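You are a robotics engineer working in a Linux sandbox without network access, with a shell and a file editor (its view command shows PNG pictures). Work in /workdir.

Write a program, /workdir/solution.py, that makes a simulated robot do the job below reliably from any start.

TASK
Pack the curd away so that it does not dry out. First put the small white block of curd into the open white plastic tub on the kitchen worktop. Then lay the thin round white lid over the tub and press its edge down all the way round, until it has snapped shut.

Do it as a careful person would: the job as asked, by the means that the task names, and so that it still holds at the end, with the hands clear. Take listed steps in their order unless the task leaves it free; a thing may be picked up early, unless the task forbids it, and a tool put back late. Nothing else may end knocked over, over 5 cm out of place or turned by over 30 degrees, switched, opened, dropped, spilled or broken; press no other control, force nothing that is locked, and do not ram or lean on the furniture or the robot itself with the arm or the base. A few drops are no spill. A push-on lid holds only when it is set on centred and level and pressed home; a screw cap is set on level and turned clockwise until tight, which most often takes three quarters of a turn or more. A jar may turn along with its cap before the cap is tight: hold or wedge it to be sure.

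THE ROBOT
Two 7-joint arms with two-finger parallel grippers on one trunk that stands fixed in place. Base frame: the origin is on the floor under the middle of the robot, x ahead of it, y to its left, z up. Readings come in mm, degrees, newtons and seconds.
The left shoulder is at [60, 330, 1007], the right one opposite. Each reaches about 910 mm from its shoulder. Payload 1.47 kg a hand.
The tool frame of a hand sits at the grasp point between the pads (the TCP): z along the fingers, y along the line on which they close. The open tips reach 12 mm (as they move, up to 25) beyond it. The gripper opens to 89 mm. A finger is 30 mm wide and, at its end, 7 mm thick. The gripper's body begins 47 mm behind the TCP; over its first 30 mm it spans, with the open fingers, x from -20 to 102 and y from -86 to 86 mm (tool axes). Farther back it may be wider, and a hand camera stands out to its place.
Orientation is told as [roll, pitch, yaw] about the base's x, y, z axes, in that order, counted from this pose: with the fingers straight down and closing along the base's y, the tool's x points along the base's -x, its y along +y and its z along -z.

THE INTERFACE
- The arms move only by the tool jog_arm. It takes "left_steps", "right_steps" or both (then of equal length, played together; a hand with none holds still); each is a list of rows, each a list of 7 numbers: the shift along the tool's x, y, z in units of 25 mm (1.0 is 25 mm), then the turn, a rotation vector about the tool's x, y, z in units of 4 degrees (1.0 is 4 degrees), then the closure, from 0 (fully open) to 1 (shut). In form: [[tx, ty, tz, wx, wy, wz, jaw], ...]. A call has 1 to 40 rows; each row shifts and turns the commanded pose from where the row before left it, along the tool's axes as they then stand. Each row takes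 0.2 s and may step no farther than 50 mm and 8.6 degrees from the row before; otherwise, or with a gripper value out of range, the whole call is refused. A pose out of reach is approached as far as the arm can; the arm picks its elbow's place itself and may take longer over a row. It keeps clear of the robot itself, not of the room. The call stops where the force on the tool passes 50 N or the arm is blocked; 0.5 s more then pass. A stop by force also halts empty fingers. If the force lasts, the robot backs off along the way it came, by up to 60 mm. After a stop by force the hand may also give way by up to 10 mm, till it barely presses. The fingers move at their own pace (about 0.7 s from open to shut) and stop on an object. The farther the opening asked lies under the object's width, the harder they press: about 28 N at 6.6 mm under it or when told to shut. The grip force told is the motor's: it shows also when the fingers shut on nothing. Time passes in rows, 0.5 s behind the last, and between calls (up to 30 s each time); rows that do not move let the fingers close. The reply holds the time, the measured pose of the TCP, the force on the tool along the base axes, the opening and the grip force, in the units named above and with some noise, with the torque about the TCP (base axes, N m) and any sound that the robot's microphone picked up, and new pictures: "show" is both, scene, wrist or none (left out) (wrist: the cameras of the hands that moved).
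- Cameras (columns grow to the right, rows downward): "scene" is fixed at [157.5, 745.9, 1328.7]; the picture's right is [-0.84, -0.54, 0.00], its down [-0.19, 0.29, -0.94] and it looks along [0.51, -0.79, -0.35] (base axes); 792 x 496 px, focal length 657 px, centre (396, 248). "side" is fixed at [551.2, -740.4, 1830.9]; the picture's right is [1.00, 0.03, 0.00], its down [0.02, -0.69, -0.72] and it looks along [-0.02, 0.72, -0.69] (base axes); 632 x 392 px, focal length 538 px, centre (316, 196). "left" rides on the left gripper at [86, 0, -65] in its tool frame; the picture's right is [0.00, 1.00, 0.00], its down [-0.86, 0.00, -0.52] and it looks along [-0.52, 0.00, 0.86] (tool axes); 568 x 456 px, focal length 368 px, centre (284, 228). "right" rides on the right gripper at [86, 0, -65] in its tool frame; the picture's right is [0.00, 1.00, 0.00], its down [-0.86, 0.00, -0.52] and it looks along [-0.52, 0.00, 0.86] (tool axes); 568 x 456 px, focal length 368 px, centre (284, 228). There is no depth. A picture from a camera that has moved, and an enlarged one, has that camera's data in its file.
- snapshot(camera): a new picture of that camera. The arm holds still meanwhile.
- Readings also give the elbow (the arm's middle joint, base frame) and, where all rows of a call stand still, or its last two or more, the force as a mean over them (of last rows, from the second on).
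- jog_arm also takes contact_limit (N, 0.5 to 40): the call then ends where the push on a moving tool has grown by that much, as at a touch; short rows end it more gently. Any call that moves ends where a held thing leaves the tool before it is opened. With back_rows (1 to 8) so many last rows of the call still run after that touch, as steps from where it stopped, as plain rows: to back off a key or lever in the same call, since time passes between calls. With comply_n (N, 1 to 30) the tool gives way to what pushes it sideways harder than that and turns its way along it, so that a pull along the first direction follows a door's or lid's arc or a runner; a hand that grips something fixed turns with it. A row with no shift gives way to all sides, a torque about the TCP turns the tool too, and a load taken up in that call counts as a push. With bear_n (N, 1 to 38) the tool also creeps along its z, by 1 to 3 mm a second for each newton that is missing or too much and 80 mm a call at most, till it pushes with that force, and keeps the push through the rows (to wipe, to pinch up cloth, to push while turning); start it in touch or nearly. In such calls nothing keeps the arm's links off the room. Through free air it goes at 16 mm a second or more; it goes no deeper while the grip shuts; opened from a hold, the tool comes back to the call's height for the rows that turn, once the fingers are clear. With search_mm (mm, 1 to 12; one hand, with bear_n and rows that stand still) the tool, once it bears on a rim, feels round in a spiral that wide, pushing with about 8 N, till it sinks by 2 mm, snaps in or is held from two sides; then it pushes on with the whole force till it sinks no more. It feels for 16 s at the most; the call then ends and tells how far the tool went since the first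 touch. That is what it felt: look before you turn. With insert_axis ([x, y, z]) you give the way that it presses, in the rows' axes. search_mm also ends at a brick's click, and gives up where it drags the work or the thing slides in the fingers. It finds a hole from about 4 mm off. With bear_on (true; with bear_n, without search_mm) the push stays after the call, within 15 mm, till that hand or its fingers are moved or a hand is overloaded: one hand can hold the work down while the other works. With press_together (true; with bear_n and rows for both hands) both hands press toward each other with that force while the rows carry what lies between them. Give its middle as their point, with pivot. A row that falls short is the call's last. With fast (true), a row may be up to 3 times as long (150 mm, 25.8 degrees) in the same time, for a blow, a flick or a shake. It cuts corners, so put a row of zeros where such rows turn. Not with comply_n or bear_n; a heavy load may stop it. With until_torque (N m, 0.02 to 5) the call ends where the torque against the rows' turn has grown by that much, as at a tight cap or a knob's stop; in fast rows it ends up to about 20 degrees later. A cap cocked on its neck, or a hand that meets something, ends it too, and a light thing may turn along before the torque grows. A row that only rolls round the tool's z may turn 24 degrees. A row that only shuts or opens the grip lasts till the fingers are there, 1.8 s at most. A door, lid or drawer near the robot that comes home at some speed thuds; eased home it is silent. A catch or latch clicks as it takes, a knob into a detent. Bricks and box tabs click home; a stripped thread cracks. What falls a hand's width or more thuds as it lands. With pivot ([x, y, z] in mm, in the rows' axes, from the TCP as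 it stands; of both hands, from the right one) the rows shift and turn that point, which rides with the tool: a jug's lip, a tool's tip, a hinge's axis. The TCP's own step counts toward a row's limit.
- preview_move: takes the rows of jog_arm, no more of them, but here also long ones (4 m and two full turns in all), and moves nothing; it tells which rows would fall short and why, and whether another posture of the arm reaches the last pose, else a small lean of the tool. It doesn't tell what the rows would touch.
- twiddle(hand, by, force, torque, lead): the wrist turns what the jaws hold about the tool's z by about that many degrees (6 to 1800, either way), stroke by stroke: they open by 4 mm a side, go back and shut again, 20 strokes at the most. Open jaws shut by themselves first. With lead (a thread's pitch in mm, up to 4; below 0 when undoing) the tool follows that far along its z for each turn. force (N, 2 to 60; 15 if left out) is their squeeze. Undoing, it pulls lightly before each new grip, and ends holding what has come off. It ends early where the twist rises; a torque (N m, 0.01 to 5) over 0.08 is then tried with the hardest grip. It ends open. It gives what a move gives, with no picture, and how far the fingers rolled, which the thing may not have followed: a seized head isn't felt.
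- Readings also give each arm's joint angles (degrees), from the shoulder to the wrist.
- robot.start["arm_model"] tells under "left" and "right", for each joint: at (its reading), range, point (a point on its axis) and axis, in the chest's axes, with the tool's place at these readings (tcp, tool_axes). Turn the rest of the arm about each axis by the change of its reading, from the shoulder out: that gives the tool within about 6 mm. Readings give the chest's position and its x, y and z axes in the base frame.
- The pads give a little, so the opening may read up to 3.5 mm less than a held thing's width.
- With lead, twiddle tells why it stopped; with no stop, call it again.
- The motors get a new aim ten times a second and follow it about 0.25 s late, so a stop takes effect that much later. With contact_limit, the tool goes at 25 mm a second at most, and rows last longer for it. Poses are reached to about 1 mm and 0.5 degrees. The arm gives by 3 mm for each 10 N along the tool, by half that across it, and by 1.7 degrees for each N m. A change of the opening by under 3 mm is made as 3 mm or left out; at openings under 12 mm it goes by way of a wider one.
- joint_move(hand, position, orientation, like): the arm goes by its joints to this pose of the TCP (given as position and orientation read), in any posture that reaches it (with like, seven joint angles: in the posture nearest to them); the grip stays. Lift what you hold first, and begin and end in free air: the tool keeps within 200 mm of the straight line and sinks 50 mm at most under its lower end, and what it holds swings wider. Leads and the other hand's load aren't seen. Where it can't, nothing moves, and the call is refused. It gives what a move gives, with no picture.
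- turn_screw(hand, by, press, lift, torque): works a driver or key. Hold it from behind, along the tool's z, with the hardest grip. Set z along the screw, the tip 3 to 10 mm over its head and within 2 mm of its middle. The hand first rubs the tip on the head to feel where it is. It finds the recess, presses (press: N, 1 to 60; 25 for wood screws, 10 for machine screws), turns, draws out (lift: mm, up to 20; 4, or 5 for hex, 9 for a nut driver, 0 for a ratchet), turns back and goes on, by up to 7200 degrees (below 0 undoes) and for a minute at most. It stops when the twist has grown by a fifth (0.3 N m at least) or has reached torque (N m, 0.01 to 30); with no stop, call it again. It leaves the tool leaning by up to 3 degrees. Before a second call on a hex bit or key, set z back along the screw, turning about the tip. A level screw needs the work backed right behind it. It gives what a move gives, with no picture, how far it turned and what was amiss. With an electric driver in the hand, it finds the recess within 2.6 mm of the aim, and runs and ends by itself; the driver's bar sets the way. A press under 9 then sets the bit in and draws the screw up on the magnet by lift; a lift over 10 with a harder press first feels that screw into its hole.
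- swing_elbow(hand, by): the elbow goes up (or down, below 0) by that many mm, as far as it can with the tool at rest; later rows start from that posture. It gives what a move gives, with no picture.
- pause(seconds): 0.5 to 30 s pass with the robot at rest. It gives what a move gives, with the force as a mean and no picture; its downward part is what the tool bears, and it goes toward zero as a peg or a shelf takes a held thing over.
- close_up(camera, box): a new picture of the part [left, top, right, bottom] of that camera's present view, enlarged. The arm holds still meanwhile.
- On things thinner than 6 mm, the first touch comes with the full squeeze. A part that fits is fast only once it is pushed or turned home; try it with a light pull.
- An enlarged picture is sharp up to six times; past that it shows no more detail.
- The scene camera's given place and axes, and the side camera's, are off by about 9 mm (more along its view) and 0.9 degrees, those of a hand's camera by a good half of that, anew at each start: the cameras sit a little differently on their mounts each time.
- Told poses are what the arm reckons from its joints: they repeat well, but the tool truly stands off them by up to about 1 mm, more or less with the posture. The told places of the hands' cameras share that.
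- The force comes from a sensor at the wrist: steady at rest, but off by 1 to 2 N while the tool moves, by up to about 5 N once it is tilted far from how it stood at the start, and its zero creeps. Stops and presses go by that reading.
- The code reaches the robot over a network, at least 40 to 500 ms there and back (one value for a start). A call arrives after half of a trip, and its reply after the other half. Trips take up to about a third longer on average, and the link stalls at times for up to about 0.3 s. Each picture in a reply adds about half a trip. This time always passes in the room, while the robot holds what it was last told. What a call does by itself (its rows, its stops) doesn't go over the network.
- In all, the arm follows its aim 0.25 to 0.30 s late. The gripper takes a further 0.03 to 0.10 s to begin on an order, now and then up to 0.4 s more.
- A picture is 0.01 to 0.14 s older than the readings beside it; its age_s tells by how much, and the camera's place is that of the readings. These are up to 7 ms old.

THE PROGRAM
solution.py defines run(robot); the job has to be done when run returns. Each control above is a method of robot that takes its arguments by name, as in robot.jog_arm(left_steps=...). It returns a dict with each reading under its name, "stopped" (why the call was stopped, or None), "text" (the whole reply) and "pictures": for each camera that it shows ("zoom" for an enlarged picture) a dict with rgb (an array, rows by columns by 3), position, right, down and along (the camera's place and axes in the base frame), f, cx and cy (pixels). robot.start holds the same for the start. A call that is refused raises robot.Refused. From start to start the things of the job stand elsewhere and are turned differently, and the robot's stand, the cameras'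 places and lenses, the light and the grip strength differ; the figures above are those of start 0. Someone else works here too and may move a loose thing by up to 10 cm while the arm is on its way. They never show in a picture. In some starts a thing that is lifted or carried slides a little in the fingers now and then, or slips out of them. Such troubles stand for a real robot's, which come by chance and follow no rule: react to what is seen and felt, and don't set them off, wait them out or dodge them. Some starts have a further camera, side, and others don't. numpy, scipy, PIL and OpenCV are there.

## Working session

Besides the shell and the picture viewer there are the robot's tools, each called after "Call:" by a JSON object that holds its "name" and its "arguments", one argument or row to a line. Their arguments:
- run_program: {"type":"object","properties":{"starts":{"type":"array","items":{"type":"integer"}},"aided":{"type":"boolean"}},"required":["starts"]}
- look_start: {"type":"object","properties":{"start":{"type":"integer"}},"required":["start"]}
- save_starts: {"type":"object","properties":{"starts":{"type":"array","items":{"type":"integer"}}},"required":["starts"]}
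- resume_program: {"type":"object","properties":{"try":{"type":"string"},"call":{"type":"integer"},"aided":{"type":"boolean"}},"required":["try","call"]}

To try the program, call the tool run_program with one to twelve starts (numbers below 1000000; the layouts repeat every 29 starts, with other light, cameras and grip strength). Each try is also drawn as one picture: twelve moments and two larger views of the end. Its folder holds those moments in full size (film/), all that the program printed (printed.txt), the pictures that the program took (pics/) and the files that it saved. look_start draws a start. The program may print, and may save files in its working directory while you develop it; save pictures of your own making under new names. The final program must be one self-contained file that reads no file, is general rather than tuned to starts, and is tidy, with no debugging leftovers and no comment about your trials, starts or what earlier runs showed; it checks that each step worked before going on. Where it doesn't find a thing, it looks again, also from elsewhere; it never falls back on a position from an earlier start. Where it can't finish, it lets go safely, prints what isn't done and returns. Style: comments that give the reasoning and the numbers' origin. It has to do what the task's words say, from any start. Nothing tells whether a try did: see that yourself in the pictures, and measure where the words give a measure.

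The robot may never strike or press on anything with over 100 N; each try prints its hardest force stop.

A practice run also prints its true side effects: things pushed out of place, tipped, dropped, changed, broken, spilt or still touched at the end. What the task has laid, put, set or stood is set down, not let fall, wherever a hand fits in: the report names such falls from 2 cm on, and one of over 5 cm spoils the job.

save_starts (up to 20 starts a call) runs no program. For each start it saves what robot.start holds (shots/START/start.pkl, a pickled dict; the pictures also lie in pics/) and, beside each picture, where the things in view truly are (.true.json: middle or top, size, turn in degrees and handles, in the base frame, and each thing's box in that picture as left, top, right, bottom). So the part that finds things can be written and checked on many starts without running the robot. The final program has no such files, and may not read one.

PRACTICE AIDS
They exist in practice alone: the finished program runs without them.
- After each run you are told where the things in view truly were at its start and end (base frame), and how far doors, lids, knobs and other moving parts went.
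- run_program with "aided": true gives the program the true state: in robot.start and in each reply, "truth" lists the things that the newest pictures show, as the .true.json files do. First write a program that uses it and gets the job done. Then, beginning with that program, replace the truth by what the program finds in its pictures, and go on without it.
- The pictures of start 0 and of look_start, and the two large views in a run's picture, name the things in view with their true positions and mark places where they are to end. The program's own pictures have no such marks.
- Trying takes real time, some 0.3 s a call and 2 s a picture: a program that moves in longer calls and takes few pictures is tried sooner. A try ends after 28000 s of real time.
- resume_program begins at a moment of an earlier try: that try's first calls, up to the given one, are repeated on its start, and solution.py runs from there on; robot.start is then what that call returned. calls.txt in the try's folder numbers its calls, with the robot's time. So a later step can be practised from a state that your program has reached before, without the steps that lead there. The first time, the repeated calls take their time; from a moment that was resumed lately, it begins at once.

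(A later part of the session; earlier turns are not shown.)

```bash
cd /workdir/dev; sed -n 1,400p p5_job.py
```

```text
# ---------------------------------------------------------------- the job

class Job(Hands):
    """The steps of the job, with what is known about the things."""

    def __init__(self, robot):
        super().__init__(robot)
        self.lid = self.curd = None    # where they last lay on the worktop
        self.taken_at = {}             # the pose in which a hand last took a thing, and the lift from there
        self.astray = np.zeros(2)      # how far the robot has moved the tub from its place
        self.aside = np.zeros(2)       # how far it is meant to stand from there, to leave room for the hands
        self.doubted = {}              # where a close look last failed to show a thing
        self.unpressed = [-30, 0, 30, 210, 180, 150]    # the sides of the lid whose edge is still to be pressed

    # ---- finding things

    def survey(self):
        """Find the furniture and the things, and correct the cameras' mounts."""
        views = {}
        for hand in ("right", "left"):    # high over the worktop's front, the camera straight down
            position = np.array([590.0, 190.0 * SIDE[hand], 1130.0])
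            self.transfer(hand, self.arms[hand].postures(position, downward(180, -CAMERA_TILT))[0])
            views[hand] = self.picture(hand)
        self.map_room(views)
        middle = np.array([self.room.edge + 150, 0.0])
        tub, lid = (max((find_ring(view, radius, z, middle, 450) for view in views.values()),
                        key=lambda ring: ring.share) for radius, z in ((TUB_R, RIM), (LID_R, TOP + LID_H)))
        self.room.tub = tub.centre if tub.share > 0.33 else None    # first guesses: each gets a closer look
        self.lid = lid.centre if lid.share > 0.33 else None
        curd = find_curd(views["left"], self.room, self.lid)
        self.curd = None if curd is None else curd[0]
        self.calibrate("right", self.locate_lid, LID_R, TOP + LID_H)
        self.calibrate("left", self.locate_tub, TUB_R, RIM)
        self.map_room({hand: view.remounted(self.mount[hand]) for hand, view in views.items()})
        return True

    def map_room(self, views):
        edges = [find_edge(view, 545.0, 120.0, view.position[1] + np.arange(-200, 200, 4.0))
                 for view in views.values()]
        edges = [edge for edge in edges if edge is not None]
        if not edges:
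            raise Failed("the worktop's edge is not to be seen")
        edge, tub = float(np.mean(edges)), self.room.tub
        crate = find_crate(views["left"], edge)
        self.room = Room(edge, crate, find_seam(views.values(), edge, crate))
        self.room.tub = tub

    def calibrate(self, hand, locate, radius, z):
        """Fit the camera's mount to four views of one circle; again if the thing moved between them."""
        for _ in range(3):
            rings = [locate(hand)]
            centre = at(rings[0].centre, z)
            for swing, slant in ((-50, 8), (50, 8), (0, 22)):
                rings.append(find_ring(self.look(hand, centre, 280.0, swing, slant), radius, z, centre, 25))
            if min(ring.share for ring in rings) > 0.6:
                mount, misfit = fit_mount(rings)
                if misfit < 0.9:
                    self.mount[hand] = mount
                    return
        raise Failed(f"the {hand} camera's views do not agree")

    def locate(self, hand, what, last, z, find):
        """Look at a thing where it last was, else search the worktop; ends with the camera over it.

        `find(view)` gives the thing's place and a description of it, or None.
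        """
        if not self.holds(OTHER[hand]):
            self.park(OTHER[hand])
        room = self.room
        ys = np.arange(room.end + 160, room.crate, 170.0)[::-SIDE[hand]]
        places = [((room.edge + x, y), 380.0 - (z - TOP) / 2) for x in (140, 260) for y in ys]
        if last is not None:
            places = [(last, 280.0), (last, 380.0)] + places
        for place, height in places:
            try:
                for _ in range(3):
                    found = find(self.look(hand, at(place, z), height))
                    if found is None:
                        break
                    if distance(found[0], place) < 30 and height == 280.0:
                        return found[1]
                    place, height = found[0], 280.0
            except OutOfReach:
                continue
        raise Failed(f"the {what} is not to be found")

    def locate_tub(self, hand="left"):
        """The rim of the open tub."""
        def find(view):
            ring = find_ring(view, TUB_R, RIM, view.on_plane(view.centre, RIM), 260)
            if ring.share > 0.3 and is_covered(view, ring.centre):    # that is the lid, held up
                ring = find_ring(view, TUB_R, RIM, ring.centre, 260, beyond=40)
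            return (ring.centre, ring) if ring.share > 0.55 and not is_covered(view, ring.centre) else None
        ring = self.locate(hand, "tub", self.room.tub, RIM, find)
        self.note_tub(ring.centre)
        return ring

    def note_tub(self, place):
        if self.knocked:    # otherwise someone else has moved it, and it may stay there
            self.astray += place - self.room.tub
        self.room.tub, self.knocked = place, False

    def locate_lid(self, hand="right"):
        """The lid on the worktop."""
        def find(view):
            ring = find_ring(view, LID_R, TOP + LID_H, view.on_plane(view.centre, TOP), 260)
            return (ring.centre, ring) if ring.share > 0.55 else None
        ring = self.locate(hand, "lid", self.lid, TOP + LID_H, find)
        self.lid = ring.centre
        return ring

    def locate_curd(self, hand):
        """Notes the curd's place and gives its turn and outline."""
        def find(view):
            found = find_curd(view, self.room, self.lid)
            return None if found is None else (found[0], found)
        self.curd, yaw, outline = self.locate(hand, "curd", self.curd, TOP + CURD_H / 2, find)
        return yaw, outline

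    def confirm(self, what, place, seen):
        """Fail if a close look does not show a thing, unless the look from above has found it there once more."""
        if not seen and (what not in self.doubted or distance(self.doubted[what], place) > 5):
            self.doubted[what] = place
            raise Failed(f"the {what} is no longer where it was")

    def lid_on_tub(self):
        """The lid's middle if it lies on the tub, else None. The tub is then found by its foot, from aslant."""
        self.park("right")
        place = self.room.tub
        for _ in range(3):
            lid = find_ring(self.look("left", at(place, RIM)), LID_R, LID_SEATED, place, 130)
            log('on tub', lid.centre - self.room.tub, lid.share, lid.scale, is_covered(lid.view, lid.centre))
            if lid.share < 0.5 or not is_covered(lid.view, lid.centre):
                return None
            if distance(lid.centre, place) < 15:
                break
            place = lid.centre
        for around in (0, -55, 45):    # the white foot does not show against the worktop's white front
            view = self.look("left", at(lid.centre, RIM - 40), 300.0, slant=36, around=around)
            foot = find_ring(view, TUB_FOOT_R, TOP, lid.centre, 60)
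            log('foot', foot.centre, foot.share, 'lid', lid.centre)
            if foot.share > 0.22:
                break
        self.note_tub(foot.centre if foot.share > 0.22 else lid.centre)
        return lid.centre

    # ---- the curd

    def space(self, place):
        """How much room the curd would have round it at this place on the worktop."""
        gap = self.room.clearance(np.array([[*place[:2], TOP + CURD_H / 2, CURD_R]]), worktop=False)
        gap = min(gap, place[0] - self.room.edge - 25)
        return gap if self.lid is None else min(gap, distance(place, self.lid) - LID_R - CURD_R)

    def plan_grasp(self, hand, yaw):
        """Opening, posture before the grasp, grasp pose and the two legs of the lift; None if no grasp fits.

        Best is an upright hand square to the curd's faces with room all round; in a corner the
        hand may lean, stand a little askew or off the middle, and open less. Costs count in mm
        of room: a degree of lean is worth half a millimetre, and more than 15 mm is no gain.
        """
        options = [(0.5 * abs(lean) + abs(sideways) + 0.4 * abs(askew) + 1.5 * abs(aside) - spare,
                    yaw + 90 * quarter + askew, lean, sideways, aside, CURD_W + 0.45 * abs(askew) + 2 * spare)
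                   for lean, sideways, quarter, askew, aside, spare in itertools.product(
                       range(-48, 49, 8), (0, -10, 10), range(4), range(-36, 37, 12), (0, -10, 10), (14, 9))]
        out = max(30 * bearing(np.arange(0, 360, 30.0)), key=lambda shift: self.space(self.curd + shift[:2]))
        best, shut = None, hand_balls(44)
        for cost, heading, lean, sideways, aside, opening in sorted(options):
            if best is not None and cost - 15 > best[0]:
                break
            axes, opening = downward(heading, lean, sideways), min(opening, OPEN)
            grasp = (at(self.curd, TOP + CURD_H / 2) + aside * bearing(heading)
                     - axes[:, 2] * (tip_reach(46) + CURD_H / 2 - OVERLAP))
            balls = placed(shut, grasp, axes)
            short = max(TOP + 4 - (balls[:, 2] - balls[:, 3]).min(), 0) / -axes[2, 2]    # to stay off the worktop
            grasp -= short * axes[:, 2]
            shape = hand_balls(opening)
            gap = self.room.clearance(placed(shape, grasp, axes), worktop=False)
            if short > 6 or gap < 3 or best is not None and cost - min(gap, 15) > best[0]:
                continue
            before = self.posture(hand, grasp - 70 * axes[:, 2], axes, 4.0, shape)
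            gap = -1 if before is None else self.sweep(hand, before, [grasp], shape, worktop=False)
            start = None if gap < 3 else self.arms[hand].solve(grasp, axes, before)
            if start is None:
                continue
            shape = np.vstack([shut, self.holding_curd(grasp, axes)])
            for free, back in itertools.product((0, 1), (0, 50)):    # out of a corner first, if need be, then up
                lift = [grasp + free * out + 15 * UP, grasp + free * out + [-back, 0, CARRY - TOP]]
                least = min(gap, self.sweep(hand, start, lift, shape, worktop=False))
                # Well in from the worktop's edge, a curd that slips does not fall to the floor.
                risk = 0.1 * max(self.room.edge + 70 - lift[1][0], 0)
                total = cost - min(least, 15) + free + back / 50 + risk + self.strain(hand, start)
                if least > 3 and (best is None or total < best[0]):
                    best = total, opening, before, grasp, axes, lift
        return None if best is None else best[1:]

    def holding_curd(self, position, axes):
        """The curd as balls in the frame of a tool that has this pose."""
        centre = axes.T @ (at(self.curd, TOP + CURD_H / 2) - position)
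        across = np.cross(axes.T @ UP, [0, 1, 0])
        return np.array([[*(centre + a * across + [0, b, 0]), CURD_H / 2] for a in (-8, 8) for b in (-8, 8)])

    def strain(self, hand, joints):
        """A cost for postures near a joint's end or at full stretch, where the arm would swing its elbow about."""
        arm = self.arms[hand]
        spare = min((joints - arm.low).min(), (arm.high - joints).min())
        return 0.5 * max(20 - spare, 0) + 0.3 * max(45 - joints[3], 0)

    def choose_grasp(self, yaw):
        """The hand and its plan: the left, or the right where only that one fits. None if neither does."""
        plans = ((hand, self.plan_grasp(hand, yaw)) for hand in SIDE)
        return next((pair for pair in plans if pair[1] is not None), None)

    def slide_tub(self, by):
        """Draw the open tub along with the shut left fingers against the inside of its wall."""
        heading = np.degrees(np.arctan2(by[1], by[0]))
        spot = at(self.room.tub, RIM - 25) + 30 * bearing(heading)
        pull = at(by, 0) + 23 * bearing(heading)    # a finger's flat meets the wall 53 mm from the axis
        joints, axes = self.upright("left", spot, 0.0, heading + np.array([90, 270, 45, 135, 225, 315]),
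                                    [55 * UP, 0 * UP, pull, pull + 55 * UP])
        self.park("right")
        self.grip("left", 0.0)
        self.transfer("left", joints)
        self.knocked = True
        if not self.line("left", spot - fingertip(axes, 0.0), axes, step=4.0, contact_limit=2.0):
            self.shift("left", pull, step=4.0, contact_limit=5.0)
            self.shift("left", -10 * bearing(heading))
        self.shift("left", 60 * UP)

    def move_tub(self, places, fits):
        """Slide the open tub to the first of these places that is free and where `fits()`. False if none is."""
        room, tub = self.room, self.room.tub
        things = [(place, r) for place, r in ((self.curd, CURD_R), (self.lid, LID_R)) if place is not None]

        def space(place):
            return min(room.clearance(np.array([[*place, RIM - 30, TUB_R]]), tub=False, worktop=False),
                       place[0] - room.edge - 45, *(distance(place, p) - r - TUB_FOOT_R for p, r in things))

        places = [place for place in places if min(map(space, np.linspace(tub, place, 10))) > min(space(tub) - 2, 8)]
        for place in places[:40]:
            room.tub = place - 5 * (place - tub) / max(distance(place, tub), 5)    # it may fall a little short
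            good = fits()
            room.tub = tub
            if good:
                self.slide_tub(place - tub)
                return True
        return False

    def plan_drag(self):
        """Hand, posture, axes and spot for a drag, or None.

        Shut, leaning fingers need less room than a grasp. They go as far over the curd as they can:
        behind its far edge they rake it along, while on its top they draw it by friction alone.
        """
        for beyond, sideways, hand in itertools.product((40, 25, 10), (0, -12, 12), SIDE):
            spot = at(self.curd + [beyond, 0], TOP + CURD_H + 2 - beyond / 4)    # its edges are rounded
            with contextlib.suppress(OutOfReach):
                return hand, *self.upright(hand, spot, 0.0, (180, 165, 0, 15, 345, 150, 30, 45),
                                           [DRAG + 30 * UP, 14 * UP, 0 * UP, DRAG], turn([sideways, -24, 0])), spot
        return None

    def make_way(self, yaw):
        """Where no grasp fits: slide the tub aside by as little as makes room, or drag the curd out of its nook."""
        rounds = [self.room.tub + length * bearing(np.arange(0, 360, 20.0))[:, :2] for length in (45, 90, 135)]
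        places = [place for ring in rounds for place in sorted(ring, key=lambda p: -distance(p, self.curd))[:8]]
        if self.move_tub(places, lambda: self.choose_grasp(yaw) is not None):
            return
        plan = self.plan_drag()
        if plan is not None:
            hand, joints, axes, spot = plan
            self.park(OTHER[hand])
            self.grip(hand, 0.0)
            self.transfer(hand, joints)
            self.touch_down(hand, spot - fingertip(axes, 0.0), axes)
            self.shift(hand, DRAG, step=4.0, contact_limit=4.0)
            self.move(hand, spot - fingertip(axes, 0.0) + DRAG + 30 * UP, axes)
        elif not self.move_tub(places, lambda: self.plan_drag() is not None):
            raise Failed("the curd lies where no hand fits")

    def squeeze_curd(self, hand, width):
        """Grip a curd of this width with about 2.5 N.

        It weighs 1.3 N and is held from 1.5 N on. It dents from 7 N on, which the jaws reach when
        they bounce on a grip of 4 N, or step on while in touch: so each try starts from clear of it.
        """
        asked = width - 8    # 3 mm for the outline's lumps, then 2 mm for each newton
        while asked > min(width, CURD_W) - 16:    # a curd taken askew turns square to the fingers and gets narrower
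            self.grip(hand, width + 8)
            self.grip(hand, asked)
            force = self.squeeze(hand)
            log('squeeze', width, asked, force)
            if force > 1.6:
                return
            asked -= 1.5 * (2.2 - force)
        raise Failed("the fingers closed on nothing")

    def take_curd(self, hand, plan, yaw, outline):
        opening, before, grasp, axes, lift = plan
        self.park(OTHER[hand])
        self.grip(hand, opening)
        self.transfer(hand, before)
        self.move(hand, grasp - 48 * axes[:, 2], axes)
        self.confirm("curd", self.curd, curd_is_at(self.picture(hand), self.curd, yaw))    # from just above it
        if self.line(hand, grasp, axes, step=3.0, contact_limit=3.0):
            raise Failed("the fingers met something beside the curd")
        self.squeeze_curd(hand, np.ptp(outline @ axes[:2, 1]))
        self.load[hand], self.taken_at[hand] = self.holding_curd(*self.pose(hand)), (grasp, axes, lift)
        self.move(hand, lift[0], step=5.0)
        self.move(hand, lift[1], step=15.0)

    def plan_drop(self, hand):
        """Posture over the tub and pose inside it, for the least fall with the curd about level.

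        The hand is wider than the tub: it is lowered until it is 2 mm from the wall with its jaws opened.
        """
        now = self.pose(hand)[1]
        held_yaw = np.degrees(np.arctan2(-now[0, 1], now[1, 1]))
        held_lean = np.degrees(np.arcsin(now[:, 2] @ bearing(held_yaw)))
        curd = self.load[hand]
        shape = np.vstack([hand_balls(self.width(hand) + 9), curd])
        options = []
        for lean, aside in itertools.product(range(-32, 33, 4), (-16, -8, 0, 8, 16)):
            axes = downward(0, lean)
            balls = placed(curd, 0, axes)
            position = at([aside, 0] - balls[:, :2].mean(0), RIM + 60)
            while wall_gap(placed(shape, position - UP, axes)) > 2 and position[2] > TOP + 40:
                position -= UP
            fall = position[2] + (balls[:, 2] - balls[:, 3]).min() - TUB_FLOOR
            for change in range(-180, 180, 20):
                cost = fall + 0.3 * abs(lean - held_lean) + 0.02 * abs(change) + 0.05 * abs(aside)
                options.append((cost, fall, held_yaw + change, lean, position))
        best = None
        for cost, fall, yaw, lean, position in sorted(options, key=lambda option: option[0]):
            if best is not None and cost > best[0] or fall > 75:
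                continue
            axes, inside = downward(yaw, lean), at(self.room.tub, 0) + turn(UP * yaw) @ position
            over = self.posture(hand, inside + (CARRY - TUB_FLOOR - fall) * UP, axes, 8.0, shape)
            if over is not None and self.sweep(hand, over, [inside], shape, tub=False) > 6:
                cost += self.strain(hand, over)
                if best is None or cost < best[0]:
                    best = cost, over, inside, axes
        if best is None:
            raise Failed("the tub stands where the hand does not fit")
        return best[1:]

    def lower_curd(self, hand):
        self.check_held(hand)
        over, inside, axes = self.plan_drop(hand)
        above = self.arms[hand].forward(over)[0]
        if self.sweep(hand, self.joints(hand), [above, inside], axes=axes, tub=False) > 6:
            self.move(hand, above, axes, step=15.0)    # slowly: a curd that slips should not be flung at the tub
        else:
            self.transfer(hand, over)
        self.check_held(hand)
        height = above[2]
        # Look for the rim once with the curd just above it, and again before letting go.
        for z, step in ((height - 22, 10.0), (inside[2] + 35, 5.0)):
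            if self.line(hand, at(inside, z), axes, step, contact_limit=3.0):
                raise Failed("the curd met something or slipped on its way into the tub")
            ring = find_ring(self.picture(hand), TUB_R, RIM, self.room.tub, 20)
            log('rim', ring.centre - self.room.tub, ring.share, ring.scale)
            self.confirm("tub", self.room.tub, ring.share > 0.25 and distance(ring.centre, self.room.tub) < 10)
        self.line(hand, inside, axes, step=4.0, contact_limit=3.0)
        # The hand is too wide to reach the floor: opened step by step, it lets the curd slide down the pads.
        width = self.width(hand)
        for wider in (2.6, 5.8, 9.0):
            self.grip(hand, width + wider)
        self.load[hand] = NOTHING
        self.move(hand, at(inside, height), step=15.0)

    def pack_curd(self):
        """One try at the first step. True once the curd is seen in the tub."""
        hand = next((hand for hand in SIDE if self.holds(hand)), None)
        ring = self.locate_tub(hand or "left")
        log('relief', floor_relief(ring.view, ring.centre), is_covered(ring.view, ring.centre), self.astray)
        if hand is not None:
            self.lower_curd(hand)
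        elif self.taken_at and floor_relief(ring.view, ring.centre) > 0.037:
            self.curd = None
            return True
        else:
            yaw, outline = self.locate_curd("left")
            choice = self.choose_grasp(yaw)
            if choice is None:
                self.make_way(yaw)
            else:
                self.take_curd(*choice, yaw, outline)
                self.lower_curd(choice[0])
        return False

    # ---- the lid

    def upright(self, hand, spot, width, yaws, way, tilt=np.eye(3), twist=0.0):
        """Posture and axes that put the fingertips on `spot`, with the most room along `way` (shifts from there).

        The first `yaws` are preferred. Narrow fingers lean a little, so that they touch with one known
        edge; open ones may stand flat.
        """
        best = None
        shape = np.vstack([placed(hand_balls(width), 0, turn(UP * angle)) for angle in {-twist, 0.0, twist}])
```

```bash
cd /workdir/dev; sed -n 401,780p p5_job.py; cat dbg.py
```

```text
        leans = (0,) * (width == OPEN) + (8, -8, 16, -16, 24, -24, 32, -32, 40, -40)
        for lean, (rank, yaw) in itertools.product(leans, enumerate(yaws)):
            if best is not None and 0.5 * (abs(lean) + rank) - 20 > best[0]:
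                continue
            axes = tilt @ downward(yaw, lean)
            position = spot - fingertip(axes, width)
            joints = self.posture(hand, position + way[0], axes, 4.0, shape)
            if joints is None:
                continue
            gap = self.sweep(hand, joints, [position + shift for shift in way[1:]], shape,
                             worktop=spot[2] > TOP + 20, tub=spot[2] < RIM - 30)
            cost = 0.5 * (abs(lean) + rank) - min(gap, 20) + self.strain(hand, joints)
            if gap > 3 and (best is None or cost < best[0]):
                best = cost, joints, axes
        if best is None:
            raise OutOfReach(f"the {hand} hand does not fit at {np.round(spot[:2])}")
        return best[1:]

    def draw_lid_to_edge(self):
        """Slide the lid under two fingertips until about 40 mm of it stand over the worktop's edge.

        True if it lies upside down, as it may after a fall: its plate is then felt 6 mm lower.
        """
        room, upturned = self.room, None
        for _ in range(6):
            view = self.locate_lid("right").view
            edge = find_edge(view, room.edge, 25.0, self.lid[1] + np.r_[-150:-80:2.0, 80:150:2.0])
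            edge = room.edge if edge is None or abs(edge - room.edge) > 8 else edge
            there = 12 < self.lid[0] - edge < 40 and distance(self.lid, room.tub) > LID_R + TUB_R + 20
            if there and upturned is not None:
                return upturned
            # Aimed 26 mm inside the edge, since the fingers slip a little on the lid; clear of the tub.
            goal = np.array([edge + 26, self.lid[1]])
            while distance(goal, room.tub) < LID_R + TUB_R + 35:
                goal[1] -= 5
            least = min(distance(self.lid, room.tub) - 2, LID_R + TUB_R + 5)
            for swerve in (0, 15, 30, 45, 60, 75, 90):
                pull = turn(UP * swerve) @ at(goal - self.lid, 0)
                if min(distance(self.lid + part * pull[:2], room.tub) for part in np.linspace(0, 1, 12)) > least:
                    break
            spot = np.array([max(self.lid[0], edge + 26), self.lid[1], TOP + LID_H])    # press only over the worktop
            joints, axes = self.upright("right", spot, 40.0, range(0, 360, 30), [50 * UP, 0 * UP, pull, pull + 50 * UP])
            self.grip("right", 40.0)
            self.transfer("right", joints)
            touch = spot - fingertip(axes, 40.0)
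            met, position = self.touch_down("right", touch, axes), self.pose("right")[0]
            log('lid felt', met, position[2] - touch[2])
            upturned = None
            if met and position[2] < touch[2] + 4:    # else the fingers are not on the lid
                upturned = bool(position[2] < touch[2] - 3)
                if not there:
                    self.rub("right", position + pull, axes, 5.0, step=5.0)    # the pads grip better than the worktop
            self.shift("right", 55 * UP)
        raise Failed("the lid does not come to the worktop's edge")

    def plan_pinch(self, upturned):
        """Posture before the pinch, its pose and the way up from there; the hand is rolled over for an upturned lid."""
        arm, best = self.arms["right"], None
        shape, carrying = hand_balls(35.0), np.vstack([hand_balls(LID_H), lid_balls(PINCHED)])
        for heading in sorted(range(-40, 41, 5), key=abs):
            axes = level(heading) @ turn(UP * 180 * upturned)
            pinch = at(self.lid, TOP + LID_H / 2) - axes @ PINCHED
            joints = self.posture("right", pinch - 50 * axes[:, 2], axes, 5.0, shape)
            if joints is None:
                continue
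            below = shape[shape[:, :3] @ axes[2] < 0]    # the lower finger passes under the lid, before the edge
            gap = min(self.sweep("right", joints, [pinch], shape, worktop=False),
                      self.room.clearance(placed(below, pinch, axes)))
            start = arm.solve(pinch + 22 * UP, axes, joints) if gap > 3 else None
            if start is None:
                continue
            # It comes in over the worktop before it rises, so that it lands there if it slips.
            for (low, high), right in itertools.product(((50, 120), (50, 85), (25, 50), (0, 0)), (0, 50)):
                cost = 0.2 * abs(heading) - min(gap, 15) + self.strain("right", joints) - 0.1 * high + 0.02 * right
                if best is not None and cost > best[0]:
                    continue
                lift = [pinch + shift for shift in ([0, 0, 22], [low, -right / 2, 22], [high, -right, CARRY - TOP])]
                top = arm.solve(lift[-1], axes, start) if self.sweep("right", start, lift[1:], carrying) > 5 else None
                if top is not None and (not upturned or min(self.gap("right", q, carrying) for q in arm.roll(top)) > 20):
                    best = cost, joints, pinch, axes, lift
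        if best is None:
            raise Failed("the lid lies where no pinch fits")
        return best[1:]

    def pinch_lid(self, upturned):
        """Take the overhanging part between level fingers, lift it and turn it right side up."""
        joints, pinch, axes, lift = self.plan_pinch(upturned)
        self.grip("right", 35.0)
        self.transfer("right", joints)
        if self.line("right", pinch, axes, step=5.0, contact_limit=5.0):
            raise Failed("the fingers met something before the lid")
        self.move("right", pinch, axes, within=1.2)
        self.grip("right", 0.0)
        if not 5 < self.width("right") < 14:
            raise Failed("the lid is not between the fingers")
        self.load["right"], self.taken_at["right"] = lid_balls(PINCHED), (pinch, axes, lift)
        for position, step in zip(lift, (6.0, 15.0, 15.0)):
            self.move("right", position, axes, step)
        if upturned:
            arm = self.arms["right"]
            for joints in arm.roll(self.joints("right"))[6::6]:
                self.move("right", lift[-1], arm.forward(joints)[1])
            self.taken_at["right"] = pinch, self.pose("right")[1], lift

    def watch_lid(self):
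        """The held lid's middle in the tool frame, from the left camera, which also checks that the tub stayed."""
        self.check_held("right")
        position, axes = self.pose("right")
        view = self.picture("left")
        middle = position + axes @ PINCHED - 3 * UP    # it sags
        lid = find_ring(view, LID_R, middle[2] + LID_H / 2, middle, 50)
        tub = find_ring(view, TUB_R, RIM, self.room.tub, 120, beyond=25)
        log('watch', lid.centre - middle[:2], lid.share, lid.scale, 'tub', tub.centre - self.room.tub, tub.share)
        if lid.share < 0.5:
            raise Failed("the lid is not to be seen in the fingers")
        # A tub that was moved would show its rim beside the lid, and the more of it the farther off it is.
        off = distance(tub.centre, lid.centre)
        self.confirm("tub", self.room.tub, off < 20 or tub.share < 0.38 + off / 500)
        return axes.T @ (at(lid.centre, middle[2] + 3) - position)

    def lay_lid(self):
        """Hook the lid's far edge over the rim, let go and draw the fingers out."""
        hand = "right"
        heading = self.plan_laying(self.joints(hand))
        axes, ahead = level(heading), bearing(heading)
        beyond = at(self.room.tub, 0) + OVERSHOOT * ahead
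        self.move(hand, at(beyond, CARRY + LID_H / 2) - axes @ PINCHED, axes, step=15.0)
        held = self.watch_lid()
        axes = level(heading, DIP)
        laid = at(beyond - axes @ held, LAID)
        self.move(hand, laid + 12 * UP, axes, step=6.0, within=1.5)
        self.move(hand, laid, axes, step=3.0, within=1.5)
        self.watch_lid()
        # Drawn back against the rim, the far skirt centres the light tub under the lid.
        self.knocked = True
        self.move(hand, laid - (OVERSHOOT + 3) * ahead, axes, step=2.0)
        self.grip(hand, 15.0)
        self.load[hand] = NOTHING
        if held[2] < PINCHED[2] - 3:    # it has slid deeper, so a thicker part of the lower finger is over the rim
            self.shift(hand, 3.5 * UP)
        self.shift(hand, -40 * ahead, step=10.0)
        self.shift(hand, -25 * ahead + 30 * UP)

    def plan_laying(self, start):
        """The heading from which the level hand, coming from this posture, best reaches the tub."""
        arm, shape = self.arms["right"], np.vstack([hand_balls(LID_H), lid_balls(PINCHED)])
        best, now = None, arm.forward(start)[1]
        for heading in range(-40, 61, 10):
            axes = level(heading)
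            over = at(self.room.tub, CARRY + LID_H / 2) + OVERSHOOT * axes[:, 2] - axes @ PINCHED
            way = [over, at(over, LAID), at(over, LAID) - 70 * axes[:, 2]]
            gap = self.sweep("right", start, way, shape, axes, tub=False)
            joints = arm.solve(over, axes, start) if gap > 5 else None
            if joints is not None:
                cost = 0.1 * np.linalg.norm(turn_between(now, axes)) - min(gap, 25) + self.strain("right", joints)
                if best is None or cost < best[0]:
                    best = cost, heading
        if best is None:
            raise OutOfReach("the tub stands where the lid cannot be brought")
        return best[1]

    def lid_fits(self):
        """True if the tub stands where the lid can be laid, felt all over and twisted."""
        room = self.room
        top = at(room.tub, LID_SEATED)
        try:
            start = self.arms["right"].postures(np.array([room.edge - 50, -150, CARRY]), level(0))[0]
            heading = self.plan_laying(start)
            self.upright("left", top, OPEN, heading + SEESAW, [70 * UP, -8 * UP], twist=TWIST + 4)
            for spot in top + 48 * bearing(np.arange(0, 360, 90.0)):
                self.upright("left", spot, 20.0, self.azimuth("left", spot) + ANY_WAY, [70 * UP, -8 * UP])
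        except OutOfReach:
            return False
        return True

    def place_tub(self):
        """Slide the open tub back to its place, or as near to it as leaves room for the lid. True if it was moved."""
        if distance(self.astray, self.aside) < ASTRAY and self.lid_fits():
            return False
        home = self.room.tub - self.astray
        shifts = [length * bearing(angle)[:2]
                  for length, angle in itertools.product((20, 35, 60, 90), (180, 150, 210, 120, 240, 90, 270))]
        places = [home + shift for shift in [0] + shifts if distance(home + shift, self.room.tub) > 12]
        moved = self.move_tub(places, self.lid_fits)
        if moved:
            self.locate_tub()
            self.aside = self.astray * (np.linalg.norm(self.astray) > 12)
        return moved

    @contextlib.contextmanager
    def on_lid(self, offset, width, yaws=None, tilt=np.eye(3), twist=0.0, pull=np.zeros(3), aim=False):
        """Stand the left fingertips on the lid, `offset` from the tub's axis, and give its height there.

        Room is kept for the hand to `twist` and `pull` while it is down; afterward it is lifted.
        With `aim`, a last look from just above makes sure of the seated lid's place.
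        """
        hand, room = "left", self.room
        spot = at(room.tub, LID_SEATED) + offset
        if yaws is None:
            yaws = self.azimuth(hand, spot) + ANY_WAY
        joints, axes = self.upright(hand, spot, width, yaws, [70 * UP, -8 * UP, pull], tilt, twist)
        self.grip(hand, width)
        self.transfer(hand, joints)
        if aim:    # each press shifts the light tub by a millimetre or so
            lid = find_ring(self.picture(hand), LID_R, LID_SEATED, room.tub, 20)
            log('hover', lid.centre - room.tub, lid.share, lid.scale, 'true', np.array(TRUTH['cream tub cap']['centre'][:2]) - room.tub if TRUTH else '')
            seen = lid.share > 0.4 and distance(lid.centre, room.tub) < 8
            self.confirm("lid", room.tub, seen)
            if seen:
                spot += at(lid.centre - room.tub, 0)
                self.note_tub(lid.centre)
        if not self.touch_down(hand, spot - fingertip(axes, width), axes):
            raise Failed("the fingers did not meet the lid")
        self.knocked = True
        log('touch', offset[:2], self.pose(hand)[0][2] + fingertip(axes, width)[2])
        yield self.pose(hand)[0][2] + fingertip(axes, width)[2]
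        self.shift(hand, 45 * UP)

    def lid_height(self, offset):
        with self.on_lid(offset, 20.0) as height:
            return height

    def seat_lid(self, lid):
        """One try at making the lid's skirt drop all round the rim. True if it has.

        The skirt has under 1 mm of play and binds at some turns. Until it drops, it hangs outside
        the rim on one side and lies on it, 5 mm higher, on the other. With a fingertip on either side,
        the lid is drawn toward the middle and twisted to and fro, so lightly that the tub stays behind.
        """
        off = at(lid - self.room.tub, 0)
        if np.linalg.norm(off) < 4:    # too little for the camera to tell the side: feel for it
            if self.lid_height(np.zeros(3)) < LID_SEATED + 2:
                return True
            ways = bearing(np.arange(0, 360, 90.0))
            off = -np.array([self.lid_height(48 * way) for way in ways]) @ ways
            off /= np.linalg.norm(off) + 1e-6
        low, length = np.degrees(np.arctan2(off[1], off[0])), np.linalg.norm(off)
        tilt = turn(2.5 * bearing(low + 90))    # keeps the low side of the skirt 3 mm under the rim
        with self.on_lid(off / 2, OPEN, low + SEESAW, tilt, TWIST, -off):
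            axis, (position, axes) = at(self.room.tub, 0), self.pose("left")
            for pull, angle in ((0.0, 0.0), (1.0, TWIST), (3.0, -TWIST), (4.0, 0.0)):
                spin = turn(UP * angle)
                goal = axis + spin @ (position - axis) - (length + pull) * bearing(low)
                self.rub("left", goal, spin @ axes, 1.4, step=0.7)
        return False

    def draw_tub(self, by):
        """Slide the covered tub under both open fingertips; at 5 N, the lid takes it along."""
        with self.on_lid(np.zeros(3), OPEN, pull=at(by, 0)):
            position, axes = self.pose("left")
            self.rub("left", position + at(by, 0), axes, 5.0, step=3.0)

    def press(self, offset, side, force):
        """Press straight down with both open fingertips, `offset` from the middle; gives the lid's height there.

        `side` is counted from the arm's line of reach; where the hand does not fit, it is taken a
        little farther round.
        """
        room = self.room
        for yaw in self.azimuth("left", room.tub) + side + np.array([0, 12, -12, 24, -24, 36, -36]):
            way = bearing(yaw)
            reach = min(offset, max(room.tub[0] - room.edge - 15, 0) / max(-way[0], 1e-6))    # stay over the worktop
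            with contextlib.suppress(OutOfReach), self.on_lid(reach * way, OPEN, (yaw, yaw + 180), aim=True) as height:
                met = self.shift("left", -24 * UP, step=1.0, contact_limit=force)
                if not met and self.state["left_contact_force"][2] < force / 2:
                    raise Failed("the lid gave way under the fingers")
                return height
        raise Failed("the hand does not fit over the lid's edge")

    def press_shut(self):
        """Press across the lid, then two points of its edge at a time, all the way round."""
        for force in (26.0, 34.0):    # it snaps at about 20 N; a push on one side alone would only rock it
            if not self.snapped:
                self.press(0.0, 0.0, force)
        if not self.snapped:
            raise Failed("the lid does not snap")
        # Fingers 89 mm apart and 40 mm from the middle stand on the lid's edge, over the tub's
        # rim, while their joint push stays within the tub's foot and cannot tip it.
        while self.unpressed:
            if self.press(40.0, self.unpressed[0], 26.0) > LID_SEATED + 2.5:
                raise Failed("the lid's edge stood up")
            self.unpressed.pop(0)
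        self.aside *= 20 / max(np.linalg.norm(self.aside), 20)    # the room for the hands is no longer needed

    def close_tub(self):
        """One try at the second step, from whatever state the lid is in. True once it is shut."""
        if self.holds("right"):
            self.draw_lid_aside()
            self.locate_tub()
            if self.pose("right")[1][2, 1] > 0.9 and self.lid_fits():    # the lid is right side up
                self.lay_lid()
            else:
                self.put_back("right")
            return False
        lid = self.lid_on_tub()
        log('astray', self.astray, self.aside)
        if lid is None:
            self.locate_tub()
            if not self.place_tub():
                upturned = self.draw_lid_to_edge()
                self.locate_tub()
                self.pinch_lid(upturned)
                self.lay_lid()
        elif distance(self.astray, self.aside) > ASTRAY and distance(lid, self.room.tub) < 15:
            self.draw_tub(self.aside - self.astray)
        elif not self.unpressed:
            return distance(lid, self.room.tub) < 5
        elif self.snapped or self.seat_lid(lid):
            self.press_shut()
        return False

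    def draw_lid_aside(self):
        """Take the held lid out of the camera's view of the tub, toward where it was picked up."""
        position, axes = self.pose("right")
        way = at(self.lid - (position + axes @ PINCHED)[:2], 0) + [60, 0, 0]
        self.move("right", position + way * min(1, 170 / np.linalg.norm(way)), step=15.0)

    # ---- the whole

    def until_done(self, step, tries):
        """Repeat a step, each time from a fresh look, until it says that it is done."""
        trouble = "it did not come right"
        for _ in range(tries):
            try:
                if step():
                    return
            except (Failed, self.robot.Refused) as failed:
                trouble = str(failed)
                print(f"Trying again: {trouble}.")
                log('FAILED', trouble)
                for hand in SIDE:
                    with contextlib.suppress(Failed, self.robot.Refused):    # the next try plans from where it is
                        self.back_off(hand)
        raise Failed(trouble)

    def put_back(self, hand):
        """Set what a hand still holds down where it was taken."""
        position, axes, lift = self.taken_at[hand]
        if self.pose(hand)[0][2] > RIM:
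            over = self.posture(hand, lift[-1], axes, 3.0)
            if over is None:
                raise Failed("there is no way back to where it lay")
            self.transfer(hand, over)
        for goal in [*lift[-2::-1], position]:
            if self.line(hand, goal, axes, step=3.0, contact_limit=3.0):
                break
        self.grip(hand, self.width(hand) + 20)
        self.load[hand] = NOTHING
        self.shift(hand, -70 * axes[:, 2])

    def stand_clear(self):
        """Both hands empty and back where they began."""
        for hand in sorted(SIDE, key=self.holds, reverse=True):
            try:
                if self.holds(hand):
                    self.put_back(hand)
                self.transfer(hand, self.arms[hand].zero)
            except (Failed, self.robot.Refused) as failed:
                print(f"The {hand} hand stays where it is: {failed}.")


def run(robot):
    job = Job(robot)
    # Each step with its number of tries. Untroubled, the curd takes two and the lid three or four;
    # the rest leaves room for things that are moved, slip or bind.
    steps = [("find the things", job.survey, 3),
             ("put the curd into the tub", job.pack_curd, 12),
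             ("lay the lid on and press it shut", job.close_tub, 18)]
    try:
        while steps:
            job.until_done(*steps[0][1:])
            steps.pop(0)
        print("The curd is in the tub; the lid has snapped shut and is pressed down all the way round.")
    except Exception as trouble:    # whatever went wrong, the hands have to let go and stand clear
        print(f"Not done: {'; '.join(name for name, _, _ in steps)}. The last trouble: {trouble}.")
    job.stand_clear()
# ---- development logging (not part of the final program)
import pickle, json, sys, time as _time
LOG = open('log.txt', 'w')
TRUTH = {}
def log(*a):
    print(*a, file=LOG, flush=True)
def _f(v): return ','.join('%.1f' % x for x in v)
_call = Hands.call
_N = [0]
def _logged(self, control, **a):
    _N[0] += 1
    try:
        r = _call(self, control, **a)
    except self.robot.Refused as e:
        log(_N[0], control, 'REFUSED', str(e)[:300]); _N[0] -= 1; raise
    for t in r.get('truth', []): TRUTH[t['name']] = t
    hs = [h for h in SIDE if a.get('hand') == h or a.get('camera') == h or h + '_steps' in a]
    who = '>'.join(reversed([f for f in [sys._getframe(k).f_code.co_name for k in (1, 2, 3)] if f not in ('jog',)]))
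    tr = ' | '.join('%s %s t%s y%s' % (t['name'][-3:], _f(t['centre']), t['tilt'], t['yaw']) for t in r.get('truth', []) if t['name'] in ('curd block', 'cream tub', 'cream tub cap'))
    r0, r = r, {**self.state, 'stopped': None, **r}
    for h in hs:
        log(_N[0], who, h[0], 't%.0f' % r['time'], 'p', _f(r[h + '_position']), 'o', _f(r[h + '_orientation']), 'F', _f(r[h + '_contact_force']), 'w', r[h + '_gripper_width'], 'ff', r[h + '_finger_force'], 'STOP' if r['stopped'] else '', '|', tr)
        if control == 'joint_move':
            log('     q', _f(r[h + '_joint angles']), 'dq %.1f' % np.abs(np.array(r[h + '_joint angles']) - a['like']).max())
    ex = [l for l in r['text'].split('\n') if not l.startswith(('left_', 'right_', 'time', 'chest', 'truth')) and 'joints allow' not in l and 'as much as was asked' not in l and l.strip()]
    if ex and control != 'snapshot': log('   >>', [e[:200] for e in ex])
    if control == 'snapshot':
        h = a['camera']
        pickle.dump(dict(picture=r['pictures'][h], hand=h, shape=self.shape(h), room=(self.room.edge,self.room.crate,self.room.end,self.room.tub), lid=self.lid, curd=self.curd, mount=self.mount.get(h), truth=dict(TRUTH), who=who, pose=self.pose(h) if h in SIDE else None), open('v%03d.pkl' % _N[0], 'wb'))
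    return r0
Hands.call = _logged
```

```bash
cd /workdir; ls runs | tail -25; d=$(ls -d runs/071_* | head -1); ls $d; grep -n -B3 -A8 "squeeze" $d/log.txt | cut -c1-220 | head -60; grep -h "^squeeze" runs/071_*/log.txt runs/072_*/log.txt
```

```text
068_start3011
068_start3012
069_start3001
069_start3002
070_start3002
071_start1021
071_start1024
071_start1025
071_start1026
071_start1027
071_start1028
071_start1029
071_start1030
071_start1031
071_start1032
071_start1033
071_start1034
072_start2011
072_start2012
072_start2013
072_start2014
072_start2015
072_start2016
072_start2017
072_start2018
calls.txt
film
film.png
log.txt
pics
printed.txt
solution.py
v002.pkl
v004.pkl
v007.pkl
v009.pkl
v011.pkl
v013.pkl
v016.pkl
v018.pkl
v020.pkl
v022.pkl
v024.pkl
v026.pkl
v031.pkl
v047.pkl
v049.pkl
v054.pkl
v067.pkl
v069.pkl
v077.pkl
v079.pkl
v081.pkl
v084.pkl
v094.pkl
v096.pkl
v099.pkl
v109.pkl
v112.pkl
v119.pkl
v121.pkl
v161.pkl
v163.pkl
v172.pkl
v179.pkl
v187.pkl
v194.pkl
v201.pkl
v208.pkl
v215.pkl
v217.pkl
48-31 pack_curd>take_curd>picture l t51 p 689.2,295.1,911.4 o 0.0,-8.1,-0.1 F 0.0,0.2,0.1 w 82.0 ff 0.1  | ock 701.0,295.0,850.0 t0 y91.0 | tub 686.0,129.0,891.0 t0 y82.0 | cap 630.0,-100.0,835.0 t0 y180.0
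49-curd_is_at [0.39 0.49 0.55] 36
50-32 pack_curd>take_curd>line l t56 p 695.8,294.8,862.1 o 0.0,-8.0,0.4 F 0.0,0.2,0.1 w 82.0 ff 0.0  | ock 701.0,295.0,850.0 t0 y91.0 | tub 686.0,129.0,891.0 t0 y82.0 | cap 630.0,-100.0,835.0 t0 y180.0
51:33 take_curd>squeeze_curd>grip l t57 p 695.7,294.9,862.2 o 0.0,-8.0,0.4 F 0.1,0.1,0.1 w 64.8 ff 0.0  | ock 701.0,295.0,850.0 t0 y91.0 | tub 686.0,129.0,891.0 t0 y82.0 | cap 630.0,-100.0,835.0 t0 y180.0
52:34 take_curd>squeeze_curd>grip l t59 p 695.8,294.9,863.3 o 0.0,-8.1,0.4 F 0.3,-0.1,2.2 w 50.0 ff 2.2  | ock 701.0,295.0,850.0 t0 y91.0 | tub 686.0,129.0,891.0 t0 y82.0 | cap 630.0,-100.0,835.0 t0 y180.0
53:squeeze 56.727645894818124 48.727645894818124 1.7
54-38 take_curd>move>line l t64 p 696.1,295.8,878.0 o -0.1,-7.8,0.4 F -0.3,0.1,0.8 w 49.1 ff 1.4 STOP | ock 701.0,296.0,850.0 t0 y87.0 | tub 686.0,129.0,891.0 t0 y82.0 | cap 630.0,-100.0,835.0 t0 y180.0
55-   >> ['stopped in row 4 (left hand): the held thing left the tool; the commanded pose is now the measured one']
56-40 take_curd>move>line l t67 p 696.4,294.4,878.0 o -0.1,-7.7,0.4 F -0.1,0.3,0.4 w 49.1 ff 1.2  | ock 701.0,295.0,850.0 t0 y87.0 | tub 686.0,129.0,891.0 t0 y82.0 | cap 630.0,-100.0,835.0 t0 y180.0
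57-41 take_curd>move>line l t70 p 696.5,295.1,1020.2 o -0.1,-7.7,0.4 F 0.0,0.1,0.1 w 48.4 ff 0.1  | ock 719.0,307.0,850.0 t0 y50.0 | tub 686.0,129.0,891.0 t0 y82.0 | cap 630.0,-100.0,835.0 t0 y180.0
58-FAILED what the left hand held slipped out
59-45 locate>look>transfer l t77 p 645.9,140.9,1131.9 o 0.0,31.4,162.2 F 0.0,0.3,0.1 w 48.4 ff 0.1  | ock 719.0,307.0,850.0 t0 y50.0 | tub 686.0,129.0,891.0 t0 y82.0 | cap 630.0,-100.0,835.0 t0 y180.0
60-     q 12.1,3.6,6.0,98.0,-0.7,46.9,0.6 dq 6.0
61-46 locate>look>grip l t79 p 645.9,141.0,1132.0 o 0.0,31.4,162.2 F 0.1,0.3,0.0 w 88.3 ff 0.1  | ock 719.0,307.0,850.0 t0 y50.0 | tub 686.0,129.0,891.0 t0 y82.0 | cap 630.0,-100.0,835.0 t0 y180.0
--
73-54 pack_curd>take_curd>picture l t89 p 703.2,318.1,908.9 o 0.1,-16.0,-39.0 F 0.0,0.2,0.3 w 81.6 ff 0.0  | ock 719.0,307.0,850.0 t0 y50.0 | tub 686.0,129.0,891.0 t0 y82.0 | cap 630.0,-100.0,835.0 t0 y180.0
74-curd_is_at [0.39 0.43 0.53] 36
75-55 pack_curd>take_curd>line l t94 p 712.7,309.8,863.4 o 0.1,-16.0,-39.0 F 0.2,0.3,0.1 w 81.6 ff 0.0  | ock 719.0,307.0,850.0 t0 y50.0 | tub 686.0,129.0,891.0 t0 y82.0 | cap 630.0,-100.0,835.0 t0 y180.0
76:56 take_curd>squeeze_curd>grip l t95 p 712.7,309.8,863.5 o 0.1,-16.0,-39.0 F 0.3,0.3,0.2 w 64.4 ff 0.0  | ock 719.0,307.0,850.0 t0 y50.0 | tub 686.0,129.0,891.0 t0 y82.0 | cap 630.0,-100.0,835.0 t0 y180.0
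77:57 take_curd>squeeze_curd>grip l t97 p 713.0,309.7,864.1 o 0.1,-16.1,-39.0 F 0.3,0.1,1.6 w 49.1 ff 1.7  | ock 718.0,306.0,850.0 t0 y48.0 | tub 686.0,129.0,891.0 t0 y82.0 | cap 630.0,-100.0,835.0 t0 y180.0
78:squeeze 56.80374176890405 48.80374176890405 1.7
79-61 take_curd>move>line l t102 p 713.4,310.2,876.7 o 0.1,-16.0,-39.0 F 0.0,0.1,-1.1 w 49.1 ff 1.1  | ock 719.0,306.0,860.0 t11 y45.0 | tub 686.0,129.0,891.0 t0 y82.0 | cap 630.0,-100.0,835.0 t0 y180.0
80-62 take_curd>move>line l t104 p 687.2,310.7,954.9 o 0.1,-16.0,-39.0 F 0.0,0.3,-1.2 w 49.1 ff 1.0 STOP | ock 693.0,307.0,936.0 t14 y46.0 | tub 686.0,129.0,891.0 t0 y82.0 | cap 630.0,-100.0,835.0 t0 y180.0
81-   >> ['stopped in row 7 (left hand): the held thing left the tool; the commanded pose is now the measured one']
82-64 take_curd>move>line l t107 p 663.0,309.9,1019.9 o 0.1,-16.0,-39.0 F 0.0,0.2,-0.9 w 49.1 ff 1.2  | ock 668.0,306.0,1001.0 t14 y46.0 | tub 686.0,129.0,891.0 t0 y82.0
83-65 lower_curd>move>line l t111 p 688.0,124.3,1021.7 o -0.1,-8.1,-38.9 F 0.0,0.3,-1.1 w 49.1 ff 1.3  | ock 691.0,122.0,1002.0 t6 y45.0 | tub 686.0,129.0,891.0 t0 y82.0 | cap 630.0,-100.0,835.0 t0 y180.0
84-66 pack_curd>lower_curd>line l t113 p 687.6,124.9,1001.3 o -0.2,-8.1,-38.9 F 0.0,0.1,-0.9 w 49.1 ff 1.2  | ock 691.0,123.0,982.0 t6 y45.0 | tub 686.0,129.0,891.0 t0 y82.0 | cap 630.0,-100.0,835.0 t0 y180.0
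85-67 pack_curd>lower_curd>picture l t113 p 687.6,124.9,1001.3 o -0.2,-8.1,-38.9 F 0.0,0.1,-0.9 w 49.1 ff 1.2  | ock 691.0,123.0,982.0 t6 y45.0 | tub 686.0,129.0,891.0 t0 y82.0 | cap 630.0,-100.0,835.0 t0 y180.0
86-rim [0.54898318 0.99504947] 0.6583333333333333 0.9953652064792186
squeeze 56.727645894818124 48.727645894818124 1.7
squeeze 56.80374176890405 48.80374176890405 1.7
squeeze 56.80360865668746 48.80360865668746 1.5
squeeze 56.80360865668746 47.75360865668746 1.4333333333333333
squeeze 56.80360865668746 46.60360865668746 1.833333333333333
squeeze 53.67221428881483 45.67221428881483 2.233333333333333
squeeze 53.5974054548235 45.5974054548235 2.5
squeeze 52.06075942333803 44.06075942333803 2.3666666666666667
squeeze 56.287693768965305 48.287693768965305 2.1666666666666665
squeeze 55.441864626368556 47.441864626368556 2.1666666666666665
squeeze 59.05649602265862 51.05649602265862 0.5666666666666667
squeeze 59.05649602265862 48.60649602265862 1.5666666666666667
squeeze 59.05649602265862 47.656496022658615 1.5999999999999999
squeeze 59.05649602265862 46.75649602265862 2.4000000000000004
squeeze 55.9700146249654 47.9700146249654 4.2
squeeze 55.65609007428691 47.65609007428691 5.0
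squeeze 56.50307210687322 48.50307210687322 2.1333333333333333
squeeze 60.74978791493587 52.74978791493587 1.6666666666666667
squeeze 53.46740924552168 45.46740924552168 2.533333333333333
squeeze 53.67902024181245 45.67902024181245 2.1999999999999997
squeeze 53.66424425737226 45.66424425737226 2.533333333333333
squeeze 53.81829292541693 45.81829292541693 2.1666666666666665
squeeze 56.296390076124915 48.296390076124915 2.5000000000000004
squeeze 56.20558311566947 48.20558311566947 1.5
squeeze 56.20558311566947 47.15558311566947 1.7
squeeze 53.768471521536526 45.768471521536526 2.3333333333333335
squeeze 55.65609007428691 47.65609007428691 1.6666666666666667
squeeze 56.47460111489829 48.47460111489829 1.0666666666666667
squeeze 56.47460111489829 46.77460111489829 2.533333333333333
squeeze 60.688809765845605 52.688809765845605 3.4333333333333336
```

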